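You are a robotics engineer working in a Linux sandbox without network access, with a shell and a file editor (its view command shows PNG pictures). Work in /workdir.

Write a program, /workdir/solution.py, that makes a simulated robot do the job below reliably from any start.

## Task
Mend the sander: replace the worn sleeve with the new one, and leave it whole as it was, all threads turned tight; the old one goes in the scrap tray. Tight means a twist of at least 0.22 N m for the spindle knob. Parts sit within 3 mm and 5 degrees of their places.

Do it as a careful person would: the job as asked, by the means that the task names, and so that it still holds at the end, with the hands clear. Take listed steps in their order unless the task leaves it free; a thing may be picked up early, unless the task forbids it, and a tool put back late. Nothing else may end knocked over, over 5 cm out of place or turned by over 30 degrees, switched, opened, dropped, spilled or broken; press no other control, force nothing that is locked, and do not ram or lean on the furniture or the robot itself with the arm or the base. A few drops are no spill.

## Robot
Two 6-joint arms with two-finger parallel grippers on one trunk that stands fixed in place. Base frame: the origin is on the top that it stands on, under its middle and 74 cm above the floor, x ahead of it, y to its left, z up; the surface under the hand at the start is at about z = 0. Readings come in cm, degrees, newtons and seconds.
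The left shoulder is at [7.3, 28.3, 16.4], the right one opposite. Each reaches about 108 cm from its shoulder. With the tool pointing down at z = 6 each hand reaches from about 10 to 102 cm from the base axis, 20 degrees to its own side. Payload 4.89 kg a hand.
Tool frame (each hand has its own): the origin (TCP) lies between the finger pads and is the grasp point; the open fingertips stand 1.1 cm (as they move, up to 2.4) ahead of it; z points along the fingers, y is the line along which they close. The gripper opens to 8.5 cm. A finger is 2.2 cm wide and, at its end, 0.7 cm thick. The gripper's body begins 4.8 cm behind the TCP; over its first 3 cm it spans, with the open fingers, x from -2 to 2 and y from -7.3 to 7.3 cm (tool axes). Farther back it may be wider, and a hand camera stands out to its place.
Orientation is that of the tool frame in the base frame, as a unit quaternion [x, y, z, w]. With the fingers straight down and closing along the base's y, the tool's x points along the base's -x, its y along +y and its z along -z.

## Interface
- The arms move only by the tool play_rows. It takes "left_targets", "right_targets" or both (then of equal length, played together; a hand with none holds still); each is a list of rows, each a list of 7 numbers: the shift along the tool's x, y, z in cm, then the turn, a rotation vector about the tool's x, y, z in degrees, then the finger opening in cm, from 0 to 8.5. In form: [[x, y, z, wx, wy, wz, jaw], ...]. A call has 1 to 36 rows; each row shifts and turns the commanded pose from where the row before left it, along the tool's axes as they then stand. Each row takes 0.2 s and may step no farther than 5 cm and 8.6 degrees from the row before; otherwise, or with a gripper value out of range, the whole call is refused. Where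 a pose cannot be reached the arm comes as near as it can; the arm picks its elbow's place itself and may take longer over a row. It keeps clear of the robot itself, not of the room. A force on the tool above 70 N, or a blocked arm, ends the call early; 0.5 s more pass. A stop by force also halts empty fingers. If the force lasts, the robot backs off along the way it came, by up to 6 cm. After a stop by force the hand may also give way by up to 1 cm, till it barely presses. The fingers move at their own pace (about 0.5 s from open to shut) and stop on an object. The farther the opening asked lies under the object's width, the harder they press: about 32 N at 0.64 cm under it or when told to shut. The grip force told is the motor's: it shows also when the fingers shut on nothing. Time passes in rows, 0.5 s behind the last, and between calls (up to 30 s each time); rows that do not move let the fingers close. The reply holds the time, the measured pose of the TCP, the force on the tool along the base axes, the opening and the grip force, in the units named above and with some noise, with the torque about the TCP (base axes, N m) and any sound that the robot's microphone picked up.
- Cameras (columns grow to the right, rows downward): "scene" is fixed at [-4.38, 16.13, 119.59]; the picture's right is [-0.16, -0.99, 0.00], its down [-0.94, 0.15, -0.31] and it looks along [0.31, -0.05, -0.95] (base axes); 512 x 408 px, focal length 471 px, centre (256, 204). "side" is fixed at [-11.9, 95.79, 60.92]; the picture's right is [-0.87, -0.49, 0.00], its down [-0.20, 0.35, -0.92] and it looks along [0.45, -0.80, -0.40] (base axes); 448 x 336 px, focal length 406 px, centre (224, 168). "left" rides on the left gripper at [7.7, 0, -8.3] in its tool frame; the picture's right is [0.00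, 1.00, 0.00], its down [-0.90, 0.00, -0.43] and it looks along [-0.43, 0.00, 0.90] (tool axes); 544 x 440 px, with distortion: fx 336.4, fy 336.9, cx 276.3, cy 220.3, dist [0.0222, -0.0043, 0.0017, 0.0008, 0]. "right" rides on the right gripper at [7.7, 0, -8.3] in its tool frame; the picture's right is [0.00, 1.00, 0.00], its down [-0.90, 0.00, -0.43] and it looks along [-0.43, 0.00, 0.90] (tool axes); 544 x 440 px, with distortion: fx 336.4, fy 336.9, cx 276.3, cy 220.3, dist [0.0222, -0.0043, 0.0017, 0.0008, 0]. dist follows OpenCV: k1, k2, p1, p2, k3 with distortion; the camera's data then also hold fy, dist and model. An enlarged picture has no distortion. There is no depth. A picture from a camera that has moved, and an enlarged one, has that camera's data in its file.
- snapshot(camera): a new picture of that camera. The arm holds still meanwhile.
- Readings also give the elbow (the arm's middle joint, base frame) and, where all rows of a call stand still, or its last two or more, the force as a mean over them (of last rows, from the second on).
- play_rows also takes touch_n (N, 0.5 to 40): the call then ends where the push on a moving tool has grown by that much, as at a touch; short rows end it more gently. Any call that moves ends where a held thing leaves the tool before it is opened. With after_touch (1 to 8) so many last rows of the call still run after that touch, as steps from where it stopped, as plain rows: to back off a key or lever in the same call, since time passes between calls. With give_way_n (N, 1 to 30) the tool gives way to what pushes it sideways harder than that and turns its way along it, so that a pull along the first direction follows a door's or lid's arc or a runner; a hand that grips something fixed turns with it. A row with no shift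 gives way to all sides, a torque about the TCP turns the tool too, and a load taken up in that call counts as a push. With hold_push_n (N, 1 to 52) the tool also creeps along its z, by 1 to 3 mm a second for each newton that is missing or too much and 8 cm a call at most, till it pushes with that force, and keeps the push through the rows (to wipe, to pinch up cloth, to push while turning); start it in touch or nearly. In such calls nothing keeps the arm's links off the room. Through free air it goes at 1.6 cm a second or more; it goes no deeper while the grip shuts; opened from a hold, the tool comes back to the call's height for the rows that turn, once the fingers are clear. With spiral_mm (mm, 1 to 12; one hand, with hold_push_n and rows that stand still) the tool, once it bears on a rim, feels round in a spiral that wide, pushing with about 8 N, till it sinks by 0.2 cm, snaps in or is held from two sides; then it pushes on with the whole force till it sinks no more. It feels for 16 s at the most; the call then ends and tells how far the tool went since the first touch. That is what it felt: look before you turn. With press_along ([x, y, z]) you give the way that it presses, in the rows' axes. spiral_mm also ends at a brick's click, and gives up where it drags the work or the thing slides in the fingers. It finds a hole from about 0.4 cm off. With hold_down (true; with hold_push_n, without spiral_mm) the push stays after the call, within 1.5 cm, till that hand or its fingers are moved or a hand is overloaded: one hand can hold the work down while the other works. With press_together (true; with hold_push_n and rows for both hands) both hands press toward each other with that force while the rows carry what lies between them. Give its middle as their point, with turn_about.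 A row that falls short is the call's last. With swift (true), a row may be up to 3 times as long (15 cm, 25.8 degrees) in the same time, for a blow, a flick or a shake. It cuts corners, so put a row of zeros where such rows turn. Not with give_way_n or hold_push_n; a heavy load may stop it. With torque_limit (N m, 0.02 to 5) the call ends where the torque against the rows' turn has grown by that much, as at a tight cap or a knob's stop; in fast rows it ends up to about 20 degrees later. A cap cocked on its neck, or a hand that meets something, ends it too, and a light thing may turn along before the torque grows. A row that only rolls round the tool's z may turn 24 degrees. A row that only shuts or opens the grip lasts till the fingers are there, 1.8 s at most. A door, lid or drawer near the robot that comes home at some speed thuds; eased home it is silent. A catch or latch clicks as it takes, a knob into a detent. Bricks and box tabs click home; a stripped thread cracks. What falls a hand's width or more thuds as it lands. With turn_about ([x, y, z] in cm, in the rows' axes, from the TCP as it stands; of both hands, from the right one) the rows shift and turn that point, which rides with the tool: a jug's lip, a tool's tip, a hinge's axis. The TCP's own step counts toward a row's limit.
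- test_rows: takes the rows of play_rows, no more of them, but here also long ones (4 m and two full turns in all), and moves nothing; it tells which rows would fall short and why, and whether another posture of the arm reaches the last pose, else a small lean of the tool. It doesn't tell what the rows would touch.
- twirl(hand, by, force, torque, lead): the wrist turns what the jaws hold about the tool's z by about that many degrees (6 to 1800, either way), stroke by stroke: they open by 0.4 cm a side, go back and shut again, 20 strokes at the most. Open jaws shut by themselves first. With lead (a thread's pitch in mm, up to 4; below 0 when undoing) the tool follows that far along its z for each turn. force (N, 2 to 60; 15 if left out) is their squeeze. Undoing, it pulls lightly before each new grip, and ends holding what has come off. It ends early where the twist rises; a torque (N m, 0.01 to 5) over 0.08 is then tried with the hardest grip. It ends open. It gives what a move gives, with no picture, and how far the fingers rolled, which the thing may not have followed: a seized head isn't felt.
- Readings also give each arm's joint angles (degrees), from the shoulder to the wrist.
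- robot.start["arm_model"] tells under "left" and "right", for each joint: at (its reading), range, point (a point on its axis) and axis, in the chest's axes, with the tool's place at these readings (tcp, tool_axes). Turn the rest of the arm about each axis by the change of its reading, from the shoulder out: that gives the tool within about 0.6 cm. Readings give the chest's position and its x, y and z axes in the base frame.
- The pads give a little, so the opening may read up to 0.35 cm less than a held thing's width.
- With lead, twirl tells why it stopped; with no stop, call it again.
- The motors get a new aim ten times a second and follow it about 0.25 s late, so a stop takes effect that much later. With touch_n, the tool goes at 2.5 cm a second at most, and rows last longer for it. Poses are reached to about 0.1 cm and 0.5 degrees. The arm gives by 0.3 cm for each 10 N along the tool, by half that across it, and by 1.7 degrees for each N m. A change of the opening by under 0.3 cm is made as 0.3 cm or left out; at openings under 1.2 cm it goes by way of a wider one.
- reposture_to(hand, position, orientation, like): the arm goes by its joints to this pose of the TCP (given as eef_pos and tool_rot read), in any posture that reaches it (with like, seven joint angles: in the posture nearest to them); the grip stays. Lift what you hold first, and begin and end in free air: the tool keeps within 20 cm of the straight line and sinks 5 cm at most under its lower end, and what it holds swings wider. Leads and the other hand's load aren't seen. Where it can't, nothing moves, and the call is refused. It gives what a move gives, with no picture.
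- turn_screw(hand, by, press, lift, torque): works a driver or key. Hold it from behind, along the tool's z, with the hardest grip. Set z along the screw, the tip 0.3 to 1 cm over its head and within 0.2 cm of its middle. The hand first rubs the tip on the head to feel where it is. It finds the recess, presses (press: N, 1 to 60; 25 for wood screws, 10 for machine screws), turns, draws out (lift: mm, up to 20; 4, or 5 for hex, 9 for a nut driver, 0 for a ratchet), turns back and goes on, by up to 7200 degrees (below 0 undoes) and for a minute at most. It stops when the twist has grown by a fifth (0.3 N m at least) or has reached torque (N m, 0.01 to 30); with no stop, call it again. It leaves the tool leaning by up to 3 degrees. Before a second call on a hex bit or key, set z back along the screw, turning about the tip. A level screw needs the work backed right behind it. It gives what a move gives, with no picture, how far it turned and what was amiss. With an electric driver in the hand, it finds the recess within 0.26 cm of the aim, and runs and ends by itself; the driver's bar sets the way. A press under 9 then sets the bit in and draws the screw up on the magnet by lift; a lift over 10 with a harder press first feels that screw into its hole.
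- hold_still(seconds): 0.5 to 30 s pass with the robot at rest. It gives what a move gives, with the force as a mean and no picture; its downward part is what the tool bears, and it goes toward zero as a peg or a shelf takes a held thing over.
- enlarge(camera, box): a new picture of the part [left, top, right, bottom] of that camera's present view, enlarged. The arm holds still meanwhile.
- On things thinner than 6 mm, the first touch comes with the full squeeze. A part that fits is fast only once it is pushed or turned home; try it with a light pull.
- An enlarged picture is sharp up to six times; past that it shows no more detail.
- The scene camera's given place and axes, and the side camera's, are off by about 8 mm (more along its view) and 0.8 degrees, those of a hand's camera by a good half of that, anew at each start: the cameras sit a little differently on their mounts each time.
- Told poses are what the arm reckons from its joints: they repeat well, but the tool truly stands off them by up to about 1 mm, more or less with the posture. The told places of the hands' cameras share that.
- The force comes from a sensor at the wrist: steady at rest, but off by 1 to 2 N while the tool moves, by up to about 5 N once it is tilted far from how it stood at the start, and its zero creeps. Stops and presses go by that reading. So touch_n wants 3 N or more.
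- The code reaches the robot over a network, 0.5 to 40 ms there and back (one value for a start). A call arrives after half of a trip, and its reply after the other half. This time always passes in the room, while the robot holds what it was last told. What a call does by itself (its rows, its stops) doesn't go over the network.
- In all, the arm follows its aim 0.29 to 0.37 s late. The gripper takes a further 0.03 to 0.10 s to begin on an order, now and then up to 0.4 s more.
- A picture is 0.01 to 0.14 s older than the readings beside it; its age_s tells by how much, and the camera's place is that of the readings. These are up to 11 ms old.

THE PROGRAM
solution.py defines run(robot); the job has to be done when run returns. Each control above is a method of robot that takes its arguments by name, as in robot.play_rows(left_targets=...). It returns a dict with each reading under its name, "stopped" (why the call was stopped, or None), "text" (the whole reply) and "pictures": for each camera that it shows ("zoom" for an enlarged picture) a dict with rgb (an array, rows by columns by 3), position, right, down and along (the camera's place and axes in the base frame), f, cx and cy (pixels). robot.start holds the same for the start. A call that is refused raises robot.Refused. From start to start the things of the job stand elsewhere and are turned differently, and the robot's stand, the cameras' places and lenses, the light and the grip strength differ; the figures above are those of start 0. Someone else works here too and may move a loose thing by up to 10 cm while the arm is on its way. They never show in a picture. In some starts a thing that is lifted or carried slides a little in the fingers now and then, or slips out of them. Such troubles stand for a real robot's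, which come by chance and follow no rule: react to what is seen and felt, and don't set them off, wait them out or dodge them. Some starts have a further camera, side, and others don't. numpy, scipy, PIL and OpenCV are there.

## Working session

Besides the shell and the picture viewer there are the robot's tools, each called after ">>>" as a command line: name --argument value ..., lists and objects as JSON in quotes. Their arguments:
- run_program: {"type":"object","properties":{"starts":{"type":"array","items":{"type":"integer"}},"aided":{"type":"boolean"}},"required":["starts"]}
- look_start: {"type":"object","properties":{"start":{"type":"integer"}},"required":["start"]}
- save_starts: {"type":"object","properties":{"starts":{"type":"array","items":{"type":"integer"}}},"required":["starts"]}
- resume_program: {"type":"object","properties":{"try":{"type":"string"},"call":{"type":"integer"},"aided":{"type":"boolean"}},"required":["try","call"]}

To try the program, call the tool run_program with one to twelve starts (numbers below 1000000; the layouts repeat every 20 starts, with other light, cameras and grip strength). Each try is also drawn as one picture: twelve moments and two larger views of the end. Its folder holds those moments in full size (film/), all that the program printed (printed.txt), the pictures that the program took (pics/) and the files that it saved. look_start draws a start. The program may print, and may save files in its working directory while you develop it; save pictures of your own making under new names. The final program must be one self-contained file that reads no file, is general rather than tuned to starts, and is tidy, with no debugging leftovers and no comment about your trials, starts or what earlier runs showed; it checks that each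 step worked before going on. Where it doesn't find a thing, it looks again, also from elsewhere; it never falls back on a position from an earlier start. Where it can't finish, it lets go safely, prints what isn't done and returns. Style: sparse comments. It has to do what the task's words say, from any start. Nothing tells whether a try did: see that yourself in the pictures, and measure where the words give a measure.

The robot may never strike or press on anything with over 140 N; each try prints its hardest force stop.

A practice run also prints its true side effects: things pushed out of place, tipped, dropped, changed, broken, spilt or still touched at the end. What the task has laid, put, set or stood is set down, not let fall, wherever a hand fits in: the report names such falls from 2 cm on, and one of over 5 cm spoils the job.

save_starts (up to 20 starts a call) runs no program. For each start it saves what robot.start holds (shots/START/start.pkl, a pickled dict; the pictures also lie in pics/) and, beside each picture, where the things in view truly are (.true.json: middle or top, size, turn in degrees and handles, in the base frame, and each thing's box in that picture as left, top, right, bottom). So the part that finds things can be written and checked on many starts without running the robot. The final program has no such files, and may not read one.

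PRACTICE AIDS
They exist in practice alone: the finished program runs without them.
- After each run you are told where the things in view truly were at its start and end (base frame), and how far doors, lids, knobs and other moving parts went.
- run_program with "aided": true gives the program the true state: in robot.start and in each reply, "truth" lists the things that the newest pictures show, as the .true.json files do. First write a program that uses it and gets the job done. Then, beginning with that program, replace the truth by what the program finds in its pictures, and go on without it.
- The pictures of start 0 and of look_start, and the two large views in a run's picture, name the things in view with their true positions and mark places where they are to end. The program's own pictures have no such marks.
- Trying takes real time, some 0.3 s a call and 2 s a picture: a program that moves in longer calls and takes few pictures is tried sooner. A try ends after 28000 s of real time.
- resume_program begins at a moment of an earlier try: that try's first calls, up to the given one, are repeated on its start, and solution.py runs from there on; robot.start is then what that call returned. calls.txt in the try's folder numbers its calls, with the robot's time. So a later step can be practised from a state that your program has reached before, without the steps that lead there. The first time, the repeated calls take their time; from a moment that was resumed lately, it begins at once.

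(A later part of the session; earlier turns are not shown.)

```bash
cd /workdir; ls; ls src dev runs; wc -l src/*; cat build.sh
```

```text
build.sh
dev
mont.py
pics
runs
shots
solution.py
src
start0
tab.py
dev:
a1.py
a2.py
a3.py
dbg.py
e1.py
e2.py
e3.py
e4.py
e5.py
e6.py
e7.py
geo.py
hooks.py
io_.py
lib0.py
lib1.py

runs:
002_start0
003_start0
004_start0
005_start0
006_start0
007_start0
008_start0
009_start0
009_start18
009_start9
010_start0
010_start9
011_start0
011_start1
011_start2
011_start3
011_start5
011_start9
012_start0
012_start10
012_start11
012_start15
012_start16
012_start17
012_start18
012_start19
012_start4
012_start6
012_start7
012_start8
013_start1
013_start4

src:
10_head.py
20_shapes.py
30_vision.py
40_arm.py
45_bench.py
50_job.py
   60 src/10_head.py
   88 src/20_shapes.py
  251 src/30_vision.py
  156 src/40_arm.py
   93 src/45_bench.py
  517 src/50_job.py
 1165 total
#!/bin/sh
# ./build.sh [extra dev files...]
cd /workdir; cat src/[0-9]*.py "$@" > solution.py; python3 -c "import ast;ast.parse(open('solution.py').read())"; wc -l solution.py
```

```bash
cd /workdir; cat src/10_head.py src/20_shapes.py src/30_vision.py
```

```text
"""Replace the sleeve of a spindle sander. Lengths are in cm, angles in degrees."""
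import copy
import itertools

import cv2
import numpy as np
from scipy.spatial import ConvexHull
from scipy.spatial.transform import Rotation

UP = np.array([0., 0., 1.])


def rot(axis, angle):
    return Rotation.from_euler(axis, angle, degrees=True).as_matrix()


def turned(vector):
    return Rotation.from_rotvec(vector).as_matrix()


def wrap(angle):
    return (angle + 180) % 360 - 180


def norm(v):
    return np.linalg.norm(v, axis=-1)


def at(xy, z):
    return np.array([xy[0], xy[1], z], float)


def ramp(x, low, high):
    return np.clip((x - low) / (high - low), 0, 1)


class Pose:
    def __init__(self, p=(0, 0, 0), R=np.eye(3)):
        self.p, self.R = np.array(p, float), np.array(R, float)

    def __call__(self, points):
        return np.asarray(points, float) @ self.R.T + self.p

    def __matmul__(self, other):
        return Pose(self(other.p), self.R @ other.R)

    @property
    def inv(self):
        return Pose(-self.p @ self.R, self.R.T)

    @property
    def yaw(self):
        return np.degrees(np.arctan2(-self.R[0, 1], self.R[1, 1]))

    @property
    def tilt(self):
        return np.degrees(np.arccos(np.clip(self.R[2, 2], -1, 1)))

    def moved(self, shift):
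        return Pose(self.p + shift, self.R)


# ---------------------------------------------------------------- shapes

def block(xs, ys, zs):
    return np.array(list(itertools.product(xs, ys, zs)), float)


def circle(r, z, x=0., y=0., n=36):
    a = np.linspace(0, 2 * np.pi, n, endpoint=False)
    return np.c_[x + r * np.cos(a), y + r * np.sin(a), np.full(n, z)]


def cylinder(r, low, high):
    return np.r_[circle(r, low), circle(r, high)]


def rectangle(xs, ys, z):
    return block(xs, ys, [z])[[0, 2, 3, 1]]


class Solid:
    """A convex piece of a part."""

    def __init__(self, points):
        self.points = points
        self.faces = np.unique(ConvexHull(points).equations.round(6), axis=0)

    def crossed(self, points, eye, behind):
        """Which sight lines pass through the piece, before the points or (behind) anywhere."""
        gap = points @ self.faces[:, :3].T + self.faces[:, 3] + .02
        rate = (eye - points) @ self.faces[:, :3].T
        t = -gap / np.where(np.abs(rate) < 1e-9, 1e-9, rate)
        enter = np.where(rate < 0, t, -9 if behind else 0).max(1)
        return np.where(rate >= 0, t, 1).min(1) > np.maximum(enter, -9 if behind else 0)


class Mark:
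    """A closed edge on a face: the tone rises inward (sign 1), outward (-1) or either way (0)."""

    def __init__(self, points, tone, sign, facing=1):
        self.points, self.tone, self.sign, self.facing = points, tone, sign, facing


class Shape:
    """solids show an outline in the tone, hiders only hide; blob less holes is where the tone shows."""

    def __init__(self, tone, solids=(), hiders=(), marks=(), blob=None, holes=()):
        self.tone, self.marks, self.holes = tone, marks, holes
        self.solids = [Solid(points) for points in solids]
        self.hiders = self.solids + [Solid(points) for points in hiders]
        self.blob = solids if blob is None else blob
        self.points = np.concatenate([*solids, *hiders, *self.blob])
        self.middle = (self.points.min(0) + self.points.max(0)) / 2

    def raised(self, z):
        solids, hiders = ([solid.points + z * UP for solid in group] for group in (self.solids, self.hiders))
        marks = [Mark(mark.points + z * UP, mark.tone, mark.sign, mark.facing) for mark in self.marks]
        return Shape(self.tone, solids, hiders[len(solids):], marks)


# The sander's frame: origin on the bench under the spindle, x toward the guard's pins.
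TABLE_TOP, SLEEVE_SEAT, WASHER_SEAT, KNOB_SEAT, SPINDLE_TIP = 11.2, 11.4, 19., 20.4, 22.3
TABLE_X, TABLE_Y = (-9.95, 11.42), (-11.95, 11.95)
TABLE = Shape('grey', marks=[Mark(rectangle(TABLE_X, TABLE_Y, 11.1), 'grey', 1)],
              blob=[block(TABLE_X, TABLE_Y, [10.2, 11.1])])
RING = Shape('red', hiders=[cylinder(2.4, TABLE_TOP, 19.4), cylinder(1.8, 19.4, 22.8)],
             marks=[Mark(circle(4, 11.22), 'red', 1)], blob=[circle(4.4, TABLE_TOP)])
GUARD_Y = (-3.585, 3.585)
GUARD = Shape('orange', [block((4, 7.8), GUARD_Y, (0, .8)), block((4, 4.37), GUARD_Y, (0, 12.9)),
                         block((.42, 4.37), (3.3, 3.585), (0, 12.9)), block((.42, 4.37), (-3.585, -3.3), (0, 12.9)),
                         block((-2.38, 4.37), GUARD_Y, (12.85, 13.15)), block((.15, 4.3), (-.88, .88), (13.15, 15.57))],
              marks=[Mark(circle(.457, .8, 6.25, y), 'light', 0) for y in (-2.2, 2.2)])
KNOB_BODY = [cylinder(1.6, 1.3, 2.35), cylinder(1, 0, 1.3)]
KNOB = Shape('grey', hiders=KNOB_BODY, blob=KNOB_BODY, holes=[circle(.66, 2.45)],
             marks=[Mark(circle(.661, 2.45), 'brass', 1), Mark(circle(.412, 2.45), 'light', -1)])
SLEEVE_RIM = [Mark(circle(2.14, 7.6), 'light', 1), Mark(circle(1.935, 7.6), 'light', -1)]
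NEW_SLEEVE = Shape('red', [cylinder(2.14, 0, 7.3)], [cylinder(2.2, 7.3, 7.58)], SLEEVE_RIM,
                   blob=[cylinder(2.14, 0, 7.6)], holes=[circle(2.14, 7.6), circle(2.14, 0)[::-1]])
WORN_SLEEVE = Shape('red', hiders=[cylinder(2.14, 0, 7.58)], marks=SLEEVE_RIM,
                    blob=NEW_SLEEVE.blob, holes=NEW_SLEEVE.holes)
WASHER = Shape('grey', hiders=[cylinder(1.2, .3, 1.4), cylinder(2.3, 0, .28)],
               blob=[circle(2.3, .3), cylinder(1.2, .3, 1.4)],
               marks=[Mark(circle(2.31, .3), 'grey', 1), Mark(circle(1.208, 1.4), 'light', 0),
                      Mark(circle(.456, 1.4), 'light', -1)])
TRAY_RIM = rectangle((-5.5, 5.5), (-7.55, 7.55), 2.85)
TRAY = Shape('grey', hiders=[block((-5.4, 5.4), (-7.4, 7.4), (0, .4))], marks=[Mark(TRAY_RIM, 'grey', 1)],
             blob=[TRAY_RIM])


# ---------------------------------------------------------------- vision

BENCH_CHROMA = np.array([.22, .27])


def chroma(rgb):
    log = np.log(cv2.GaussianBlur(rgb, (0, 0), .7) + 4)
    return log[..., 0] - log[..., 1], log[..., 1] - log[..., 2]


def colour_cast(rgb):
    """The camera's cast, from the brown of the bench."""
    x, y = chroma(rgb.astype(np.float32))
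    brown = (x > .12) & (x < .6) & (y > .15) & (y < .6) & (y - x < .11) & (x - y < .15)
    if brown.mean() < .05:
        return np.zeros(2)
    return np.array([np.median(x[brown]), np.median(y[brown])]) - BENCH_CHROMA


def finger_blocks(opening):
    half, tip = opening / 2, 2.45 - 1.25 * (opening / 8.5) ** 2.4
    pad = block([-1.2, 1.2], [half - .08, half + .85], [tip, tip - 4.1])
    link = np.r_[block([-1, 1], [half + .3, half + 1.5], [tip - .6]),
                 block([-1.5, 1.5], [half + .2, half + 2.3], [tip - 4.1]),
                 block([-2.1, 2.1], [half * .8, 6.5], [-6])]
    return [b * [1, side, 1] for b in (pad, link) for side in (1, -1)]


def told_pose(picture):
    axes = np.c_[picture['right'], picture['down'], picture['along']]
    return Pose(picture['position'], Rotation.from_matrix(axes).as_matrix())


class View:
    """A hand camera's picture, with the camera's true mount and cast allowed for."""

    def __init__(self, picture, camera, tool, opening):
        self.camera, self.tool, self.mount = camera, tool, None
        self.told = told_pose(picture)
        self.f = float(picture['f'])
        self.centre = np.array([picture['cx'], picture['cy']]) - .5
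        rgb = picture['rgb']
        if picture.get('dist') is not None:
            given, plain = (np.array([[self.f, 0, self.centre[0]], [0, fy, self.centre[1]], [0, 0, 1]])
                            for fy in (picture['fy'], self.f))
            maps = cv2.initUndistortRectifyMap(given, np.array(picture['dist'], float), None, plain,
                                               rgb.shape[1::-1], cv2.CV_32FC1)
            rgb = cv2.remap(rgb, *maps, cv2.INTER_CUBIC, borderMode=cv2.BORDER_REPLICATE)
        self.rgb = rgb.astype(np.float32)
        self.size = np.array(rgb.shape[1::-1])
        x, y = chroma(self.rgb)
        x, y = x - float(camera.cast[0]), y - float(camera.cast[1])
        light = np.log(self.rgb.mean(2) + 8)
        grey = ramp(x + y, .27, .12)
        # Glare pales the guard, so the brighter a spot is, the less colour it needs to count as orange.
        vivid = ramp(x + y + .23 * np.log(self.rgb[..., 0] + 4), 1.73, 1.89)
        self.tones = {
            'light': light,
            'grey': grey,
            'black': grey * ramp(light, 5.1, 4.7),
            'orange': vivid * ramp(x, .12, .2) * ramp(x - y, .34, .2),
            'red': ramp(x - y, .1, .4) * ramp(x + y, .1, .3),
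            'brass': light + .7 * ramp(y - x, .1, .5),
            'bench': (1 - grey) * (1 - vivid) * ramp(np.abs(y - x - .03), .18, .11),
        }
        self.clear = np.ones(light.shape, np.uint8)
        for points in finger_blocks(opening):
            self.paint(self.clear, tool(points), 0)

    @property
    def eye(self):
        if self.mount is not self.camera.mount:
            self.mount, self.placed = self.camera.mount, self.told @ self.camera.mount
        return self.placed

    def project(self, points):
        q = self.eye.inv(points)
        return self.f * q[..., :2] / np.maximum(q[..., 2:], .5) + self.centre

    def on_level(self, pixel, z):
        ray = self.eye.R @ np.r_[(pixel - self.centre) / self.f, 1]
        return self.eye.p + ray * (z - self.eye.p[2]) / min(ray[2], -.05)

    def paint(self, image, points, value):
        hull = cv2.convexHull(np.clip(self.project(points) * 8, -1e5, 1e5).round().astype(np.int32))
        cv2.fillConvexPoly(image, hull, value, shift=3)

    def without(self, points):
        """The same view, blind where these points' hull lies."""
        view = copy.copy(self)
        view.clear = self.clear.copy()
        view.paint(view.clear, points, 0)
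        return view

    def sees(self, pixels, margin=2):
        inside = ((pixels >= margin) & (pixels < self.size - 1 - margin)).all(-1)
        u, v = np.moveaxis(np.clip(pixels, 0, self.size - 1).round().astype(int), -1, 0)
        return inside & (self.clear[v, u] > 0)

    def sample(self, image, pixels):
        return cv2.remap(image, pixels.astype(np.float32), None, cv2.INTER_LINEAR,
                         borderMode=cv2.BORDER_REPLICATE)


class Camera:
    def __init__(self, rgb):
        self.mount, self.cast = Pose(), colour_cast(rgb)


def along_loop(view, pose, loop):
    """Points a few pixels apart on a closed convex edge, with their outward normals in the picture."""
    pixels = view.project(pose(loop))
    sides = np.roll(pixels, -1, 0) - pixels
    lengths = np.minimum(norm(sides), 900) + 1e-6
    ends = np.cumsum(lengths)
    s = (np.arange(max(12, int(ends[-1] / 4))) + .5)
    s *= ends[-1] / len(s)
    i = np.searchsorted(ends, s)
    points = loop[i] + (np.roll(loop, -1, 0) - loop)[i] * (1 - (ends[i] - s) / lengths[i])[:, None]
    normals = sides[i] @ [[0, -1], [1, 0]] / (norm(sides[i])[:, None] + 1e-9)
    return points, normals * np.sign(np.sum(pixels[:, 0] * sides[:, 1] - pixels[:, 1] * sides[:, 0]))


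def expected_edges(view, shape, pose):
    eye = pose.inv(view.eye.p)
    edges = []
    for solid in shape.solids:
        hull = cv2.convexHull(view.project(pose(solid.points)).astype(np.float32), returnPoints=False)
        edges.append((solid.points[hull[:, 0]], shape.tone, 1, True))
    for mark in shape.marks:
        if (eye[2] - mark.points[0, 2]) * mark.facing > .3 * norm(eye - mark.points[0]):
            edges.append((mark.points, mark.tone, mark.sign, False))
    for loop, tone, sign, outline in edges:
        if len(loop) < 3:
            continue
        points, normals = along_loop(view, pose, loop)
        keep = view.sees(view.project(pose(points)))
        for solid in shape.hiders:
            keep &= ~solid.crossed(points, eye, outline)
        if keep.any():
            yield pose(points[keep]), normals[keep], tone, sign


def find_edges(view, points, normals, tone, sign, reach):
    """For each point, how far along its normal the edge lies (pixels), and how clear it is."""
    steps = np.arange(-reach - 3, reach + 3.1, .5)
    pixels = view.project(points)[:, None] + steps[:, None] * normals[:, None]
    level = view.sample(view.tones[tone], pixels)
    step = (level[:, :-8] + level[:, 2:-6] - level[:, 6:-2] - level[:, 8:]) / 2
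    step = (step * sign if sign else np.abs(step)) * view.sees(pixels[:, 4:-4], 0)
    rows = np.arange(len(points))
    score = step
    if reach <= 3:
        colour = view.sample(view.rgb, pixels)
        score = norm(colour[:, 3:-5] - colour[:, 5:-3]) * (step > .25 * step.max(1, keepdims=True))
    best = 2 + np.argmax((score * np.exp(-.5 * (steps[4:-4] / reach) ** 2))[:, 2:-2], 1)
    a, b, c = (score[rows, best + k] for k in (-1, 0, 1))
    shift = np.clip((c - a) / np.maximum(2 * (2 * b - a - c), 1e-6), -.5, .5)
    strength = np.max([step[rows, best + k] for k in (-2, 0, 2)], 0)
    return steps[best + 4] + .5 * shift, ramp(strength, .04, .25)


def fit(views, shapes, pose, slack, reaches=(12, 8, 5, 3, 2, 2), axes=np.eye(3), mount_slack=(0,) * 6):
    """Move the shapes till their edges lie on those in the views; also the camera, given mount_slack.

    slack: the likely error of the pose along and about the axes. Gives the pose and the share of edges met.
    """
    spread = np.r_[slack, mount_slack] * np.tile(np.repeat([1, np.pi / 180], 3), 2)
    x, support = np.zeros(12), 0.
    camera = views[0].camera
    for reach in reaches:
        found = []
        for view, shape in itertools.product(views, shapes):
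            eye = view.eye
            for points, normals, tone, sign in expected_edges(view, shape, pose):
                off, weight = find_edges(view, points, normals, tone, sign, reach)
                q = eye.inv(points)
                g = np.c_[normals, -np.sum(normals * q[:, :2], 1) / q[:, 2]] * view.f / q[:, 2:]
                world = g @ eye.R.T
                found.append(np.c_[world @ axes, np.cross(points - pose.p, world) @ axes,
                                   -g, -np.cross(q, g), off, weight])
        found = np.concatenate(found) if found else np.zeros((0, 14))
        if len(found) < 10:
            return pose, 0.
        J, off, weight = found[:, :12] * spread, found[:, 12], found[:, 13]
        d = np.zeros(12)
        for scale in np.geomspace(reach, max(.4, reach / 8), 6):
            w = weight / (1 + ((off - J @ d) / scale) ** 2) ** 2 / (9 * scale ** 2)
            d = np.linalg.solve(J.T * w @ J + np.eye(12), J.T @ (w * off) - x)
        support = np.mean(weight * (np.abs(off - J @ d) < 1.2))
        x, d = x + d, d * spread
        pose = Pose(pose.p + axes @ d[:3], turned(axes @ d[3:6]) @ pose.R)
        camera.mount = camera.mount @ Pose(d[6:9], turned(d[9:]))
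    return pose, support


def resting(shape, R, xy, level):
    """The pose in which the shape, turned by R, has its middle over xy and rests on that level."""
    return Pose(at(xy - (R @ shape.middle)[:2], level - (shape.points @ R[2]).min()), R)


def drawn(view, shape, pose):
    image = np.zeros_like(view.clear)
    for points in shape.blob:
        view.paint(image, pose(points), 1)
    for loop in shape.holes:
        a, b, c = pose(loop[:3])
        if np.cross(b - a, c - b) @ (view.eye.p - a) > 0:
            view.paint(image, pose(loop), 0)
    return image


def centroid(image):
    m = cv2.moments(image, True)
    return np.array([m['m10'], m['m01']]) / max(m['m00'], 1), m['m00']


def match_blob(view, shape, blob, R, level):
    """Lay the resting shape over a patch of its tone; gives the overlap and the pose."""
    centre, area = centroid(blob)
    height = resting(shape, R, np.zeros(2), level)(shape.middle)[2]
    aim = centre
    for _ in range(3):
        pose = resting(shape, R, view.on_level(aim, height)[:2], level)
        whole = drawn(view, shape, pose)
        image = whole & view.clear
        middle, size = centroid(image)
        if not .25 * area < size < 4 * area:
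            return 0, pose
        aim = aim + centre - middle
    shared = cv2.countNonZero(image & blob)
    return shared / (area + size - shared) * min(1, 1.5 * size / cv2.countNonZero(whole)), pose


def sightings(view, shape, turns, level):
    """Poses at which the shape may rest on that level, with their overlap; a few for each patch."""
    mask = (view.tones[shape.tone] > .5).astype(np.uint8) & view.clear
    mask = cv2.morphologyEx(mask, cv2.MORPH_CLOSE, np.ones((3, 3), np.uint8))
    mask = cv2.morphologyEx(mask, cv2.MORPH_OPEN, cv2.getStructuringElement(cv2.MORPH_ELLIPSE, (5, 5)))
    count, labels, stats, centres = cv2.connectedComponentsWithStats(mask)
    found = []
    for k in range(1, count):
        span = norm(np.ptp(shape.points, axis=0)) * view.f / view.eye.inv(view.on_level(centres[k], level + 2))[2]
        if not max(50, .03 * span ** 2) < stats[k, cv2.CC_STAT_AREA] < 2 * span ** 2:
            continue
        blob = (labels == k).astype(np.uint8)
        matches = sorted((match_blob(view, shape, blob, R, level) for R in turns), key=lambda m: -m[0])
        found += [m for m in matches[:4] if m[0] > max(.35, matches[0][0] - .12)]
    return found
```

```bash
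cd /workdir; cat src/40_arm.py src/45_bench.py
```

```text
# ---------------------------------------------------------------- arms

WIDE_OPEN = 8.5
MAX_TWIST = 166


class Setback(Exception):
    """A step went wrong and may be tried again."""


class Dropped(Setback):
    pass


class Failed(Exception):
    """The job can't be finished."""


def tool_pose(p, yaw, pitch=0):
    """Fingers down at pitch 0; a positive pitch lifts the camera's side."""
    return Pose(p, rot('z', yaw) @ rot('y', pitch) @ np.diag([-1., 1., -1.]))


class Arm:
    def __init__(self, robot, hand, readings):
        self.robot, self.hand, self.readings = robot, hand, readings
        model = robot.start['arm_model'][hand]
        self.base = np.array(model['point'][0][:2], float)
        plane = rot('z', model['at'][0] * model['axis'][0][2])
        self.wrist_offset = (np.array(model['tcp'][:2]) - self.base) @ plane[:2, 1]
        self.camera = Camera(robot.start['pictures'][hand]['rgb'])
        self.jaw = WIDE_OPEN
        self.held = self.grip = None
        self.sander = None

    def read(self, name):
        return np.array(self.readings[f'{self.hand}_{name}'], float)

    @property
    def pose(self):
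        return Pose(self.read('eef_pos'), Rotation.from_quat(self.read('tool_rot')).as_matrix())

    def heading(self, p):
        d = p[:2] - self.base
        return np.degrees(np.arctan2(d[1], d[0]) - np.arcsin(np.clip(self.wrist_offset / norm(d), -1, 1)))

    def twist(self, pose):
        """How far the last joint stands from the middle of its range."""
        return wrap(pose.yaw - self.heading(pose.p))

    def turn(self, start, goal):
        return self.heading(goal.p) + self.twist(goal) - self.heading(start.p) - self.twist(start)

    def play(self, rows, **limits):
        """Gives why the move stopped early, or None."""
        for i in range(0, len(rows), 36):
            batch = [[float(v) for v in row] for row in rows[i:i + 36]]
            self.readings.update(self.robot.play_rows(**{f'{self.hand}_targets': batch}, **limits))
            stopped = self.readings['stopped']
            if stopped and 'left the tool' in stopped:
                raise Dropped('it slipped out of the fingers')
            if stopped:
                return stopped
        return None

    def rows(self, start, goal, step, angle=8):
        turn, shift = self.turn(start, goal), goal.p - start.p
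        lean = Rotation.from_matrix((rot('z', turn) @ start.R).T @ goal.R).as_rotvec()
        n = int(max(1, np.ceil(norm(shift) / step), np.ceil(np.hypot(turn, np.degrees(norm(lean))) / angle)))
        Rs = [rot('z', turn * i / n) @ start.R @ turned(lean * i / n) for i in range(n + 1)]
        return [[*(shift @ a / n), *Rotation.from_matrix(a.T @ b).as_rotvec(degrees=True), self.jaw]
                for a, b in zip(Rs, Rs[1:])]

    def can(self, *poses):
        if any(abs(self.twist(pose)) > MAX_TWIST + 4 for pose in poses):
            return False
        rows = [[float(v) for v in row] for a, b in zip((self.pose, *poses), poses)
                for row in self.rows(a, b, 30, 45)]
        try:
            return 'fall short' not in self.robot.test_rows(**{f'{self.hand}_targets': rows})['text']
        except self.robot.Refused:
            return False

    def error(self, goal):
        pose = self.pose
        return norm(pose.p - goal.p) + 8 * Rotation.from_matrix(pose.R.T @ goal.R).magnitude()

    def go(self, goal, step=4., fine=False):
        if self.held:
            step = min(step, 3.)
        for k in range(4):
            if self.error(goal) < (.06 if fine else .7 if k else .3):
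                return
            stopped = self.play(self.rows(self.pose, goal, step))
            if stopped:
                raise Setback(f'the {self.hand} arm was stopped: {stopped}')
        if self.error(goal) > .7:
            raise Setback(f'the {self.hand} arm fell short')

    def feel(self, shift, force, step=.4):
        """Move in a straight line till something resists; tells whether it did."""
        before, goal = self.read('force'), self.pose.p + shift
        way = shift / norm(shift)
        for _ in range(4):
            left = (goal - self.pose.p) @ way
            n = int(np.ceil(left / step))
            if left < .05 or not self.play([[*(way @ self.pose.R * left / n), 0, 0, 0, self.jaw]] * n, touch_n=force):
                return False
            if norm(self.read('force') - before) > .4 * force:
                break
        return True

    def roll(self, angle, rise=0., pace=23.5, **limits):
        n = int(np.ceil(abs(angle) / pace))
        return self.play([[0, 0, -rise / n, 0, 0, -angle / n, self.jaw]] * n, **limits)

    def set_jaw(self, opening):
        if opening != self.jaw:
            self.jaw = opening
            self.play([[0, 0, 0, 0, 0, 0, opening]])

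    def let_go(self, opening):
        self.held = self.grip = None
        self.set_jaw(opening)

    def look(self, zoom_on=None):
        """A picture from the hand, enlarged about a point if one is given."""
        if zoom_on is None:
            picture = self.robot.snapshot(camera=self.hand)['pictures'][self.hand]
        else:
            start = self.robot.start
            first = start['pictures'][self.hand]
            then = Pose(start[f'{self.hand}_eef_pos'], Rotation.from_quat(start[f'{self.hand}_tool_rot']).as_matrix())
            q = (self.pose @ then.inv @ told_pose(first) @ self.camera.mount).inv(zoom_on)
            half = np.array([100, 81])
            middle = np.clip(first['f'] * q[:2] / q[2] + [first['cx'], first['cy']],
                             half, first['rgb'].shape[1::-1] - half).round()
            box = [int(v) for v in (*(middle - half), *(middle + half))]
            picture = self.robot.enlarge(camera=self.hand, box=box)['pictures']['zoom']
        return View(picture, self.camera, self.pose, self.read('opening'))

    def discs(self, pose, opening):
        """The hand, the wrist and the load at that pose as level discs: x, y, lowest z, radius."""
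        half = opening / 2
        hand = np.array([[0, half + .4, 2.3, 1.2], [0, -half - .4, 2.3, 1.2], [0, half + 1.4, -1, 1.5],
                         [0, -half - 1.4, -1, 1.5], [0, 5.2, -3.5, 2.2], [0, -5.2, -3.5, 2.2],
                         [0, 0, -4.8, 4], [7.7, 0, -5.5, 3.5], [0, 0, -18, 5.5]])
        wrist = np.array([[-10, 0, 0], [-10, -self.wrist_offset, 0]]) @ rot('z', self.heading(pose.p)).T
        discs = [np.c_[pose(hand[:, :3]), hand[:, 3]], np.c_[wrist + pose([0, 0, -24]) - 5.5 * UP, [6, 6]]]
        if self.held:
            points = (pose @ self.grip)(self.held.shape.points)
            middle = (points.min(0) + points.max(0))[:2] / 2
            discs.append([[*middle, points[:, 2].min(), norm(points[:, :2] - middle).max()]])
        return np.concatenate(discs)


# ---------------------------------------------------------------- parts and bench

class Part:
    """grasp: the TCP's height in the part; width: between the pads; entry: how far above its seat it is free."""

    def __init__(self, name, shape, seat, entry, grasp, width, jaws, rests, is_round=True, small=False):
        self.name, self.shape, self.seat, self.entry = name, shape, seat, entry
        self.grasp, self.width, (self.opened, self.shut) = np.array(grasp, float), width, jaws
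        self.is_round, self.small = is_round, small
        self.turns = [rot('z', yaw) @ rot(*rest) for rest in rests
                      for yaw in ([0] if is_round and rest[1] % 180 == 0 else range(0, 360, 15))]
        self.pose, self.seated = None, True

    def middle(self, pose=None):
        return (pose or self.pose)(self.shape.middle)


class Bench:
    """What stands on the bench, in cells of 1 cm."""

    CORNER, CELLS, TALL = np.array([-10, -90]), (110, 180), 28.

    def __init__(self, parts):
        self.parts, self.sander, self.tray = parts, None, None
        self.xy = np.stack(np.meshgrid(*map(np.arange, self.CELLS), indexing='ij'), -1) + self.CORNER
        self.free = np.zeros(self.CELLS, bool)
        self.explained = np.zeros(self.CELLS, bool)

    def note(self, view):
        share = np.zeros(self.CELLS)
        for shift in itertools.product((-.33, 0, .33), repeat=2):
            points = np.dstack([self.xy + shift, np.zeros(self.CELLS)])
            pixels = view.project(points)
            steep = norm(points - view.eye.p) < 1.6 * view.eye.p[2]
            share += (view.sample(view.tones['bench'], pixels) > .5) & view.sees(pixels) & steep
        self.free |= share > 7

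    def under(self, points, margin):
        hull = ConvexHull(points[:, :2]).equations
        return (self.xy @ hull[:, :2].T + hull[:, 2]).max(-1) < margin

    def explain(self, points):
        self.explained |= self.under(points, 2.5)

    def things(self):
        if self.sander:
            yield self.sander(TABLE.blob[0] + .2 * UP)
            yield self.sander(cylinder(1.9, 0, SPINDLE_TIP))
            yield self.sander(block((5.8, 6.7), (-2.7, 2.7), [13]))
        if self.tray:
            yield self.tray(TRAY_RIM)

    def heights(self, skip=()):
        """Unknown things count as tall, unless they are as thin as a cable."""
        heights = np.where(self.free, 0, 1.5)
        unknown = ~self.free & ~self.explained
        if self.sander:
            unknown &= ~self.under(self.sander(TABLE.blob[0]), 4.5)
        if self.tray:
            unknown &= ~self.under(self.tray(TRAY_RIM), 3)
        heights[cv2.morphologyEx(unknown.astype(np.uint8), cv2.MORPH_OPEN, np.ones((5, 5), np.uint8)) > 0] = self.TALL
        standing = [part.pose(part.shape.points) for part in self.parts if part.pose and part not in skip]
        for points in [*self.things(), *standing]:
            heights = np.maximum(heights, self.under(points, .5) * points[:, 2].max())
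        return heights

    def gaps(self, heights, discs):
        """Level distances from each disc to the things round it, and how high those stand above the disc."""
        near = (heights > 0) & (norm(self.xy - discs[0, :2]) < 34)
        return norm(self.xy[near] - discs[:, None, :2]) - discs[:, 3:], heights[near] - discs[:, 2:3]

    def crowding(self, heights, discs):
        gap, above = self.gaps(heights, discs)
        return np.sum(np.where(above > -.3, np.maximum(3 - gap, 0), 0).max(1, initial=0) ** 2)

    def lift_needed(self, heights, discs):
        gap, above = self.gaps(heights, discs)
        return max(np.where(gap < 1.5, above, -99).max(initial=-99), -discs[:, 2].min()) + 1.5

    def level(self, p):
        if self.sander:
            x, y, _ = self.sander.inv(p)
            if TABLE_X[0] < x < TABLE_X[1] and TABLE_Y[0] < y < TABLE_Y[1]:
                return TABLE_TOP
        return .4 if self.in_tray(p) else 0.

    def in_tray(self, p):
        return self.tray is not None and bool((np.abs(self.tray.inv(p)[:2]) < TRAY_RIM[2, :2] - 1).all())

    def near_free(self, p, radius):
        return self.free[norm(self.xy - p[:2]) < radius].mean() if norm(self.xy - p[:2]).min() < 1 else 0.
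```

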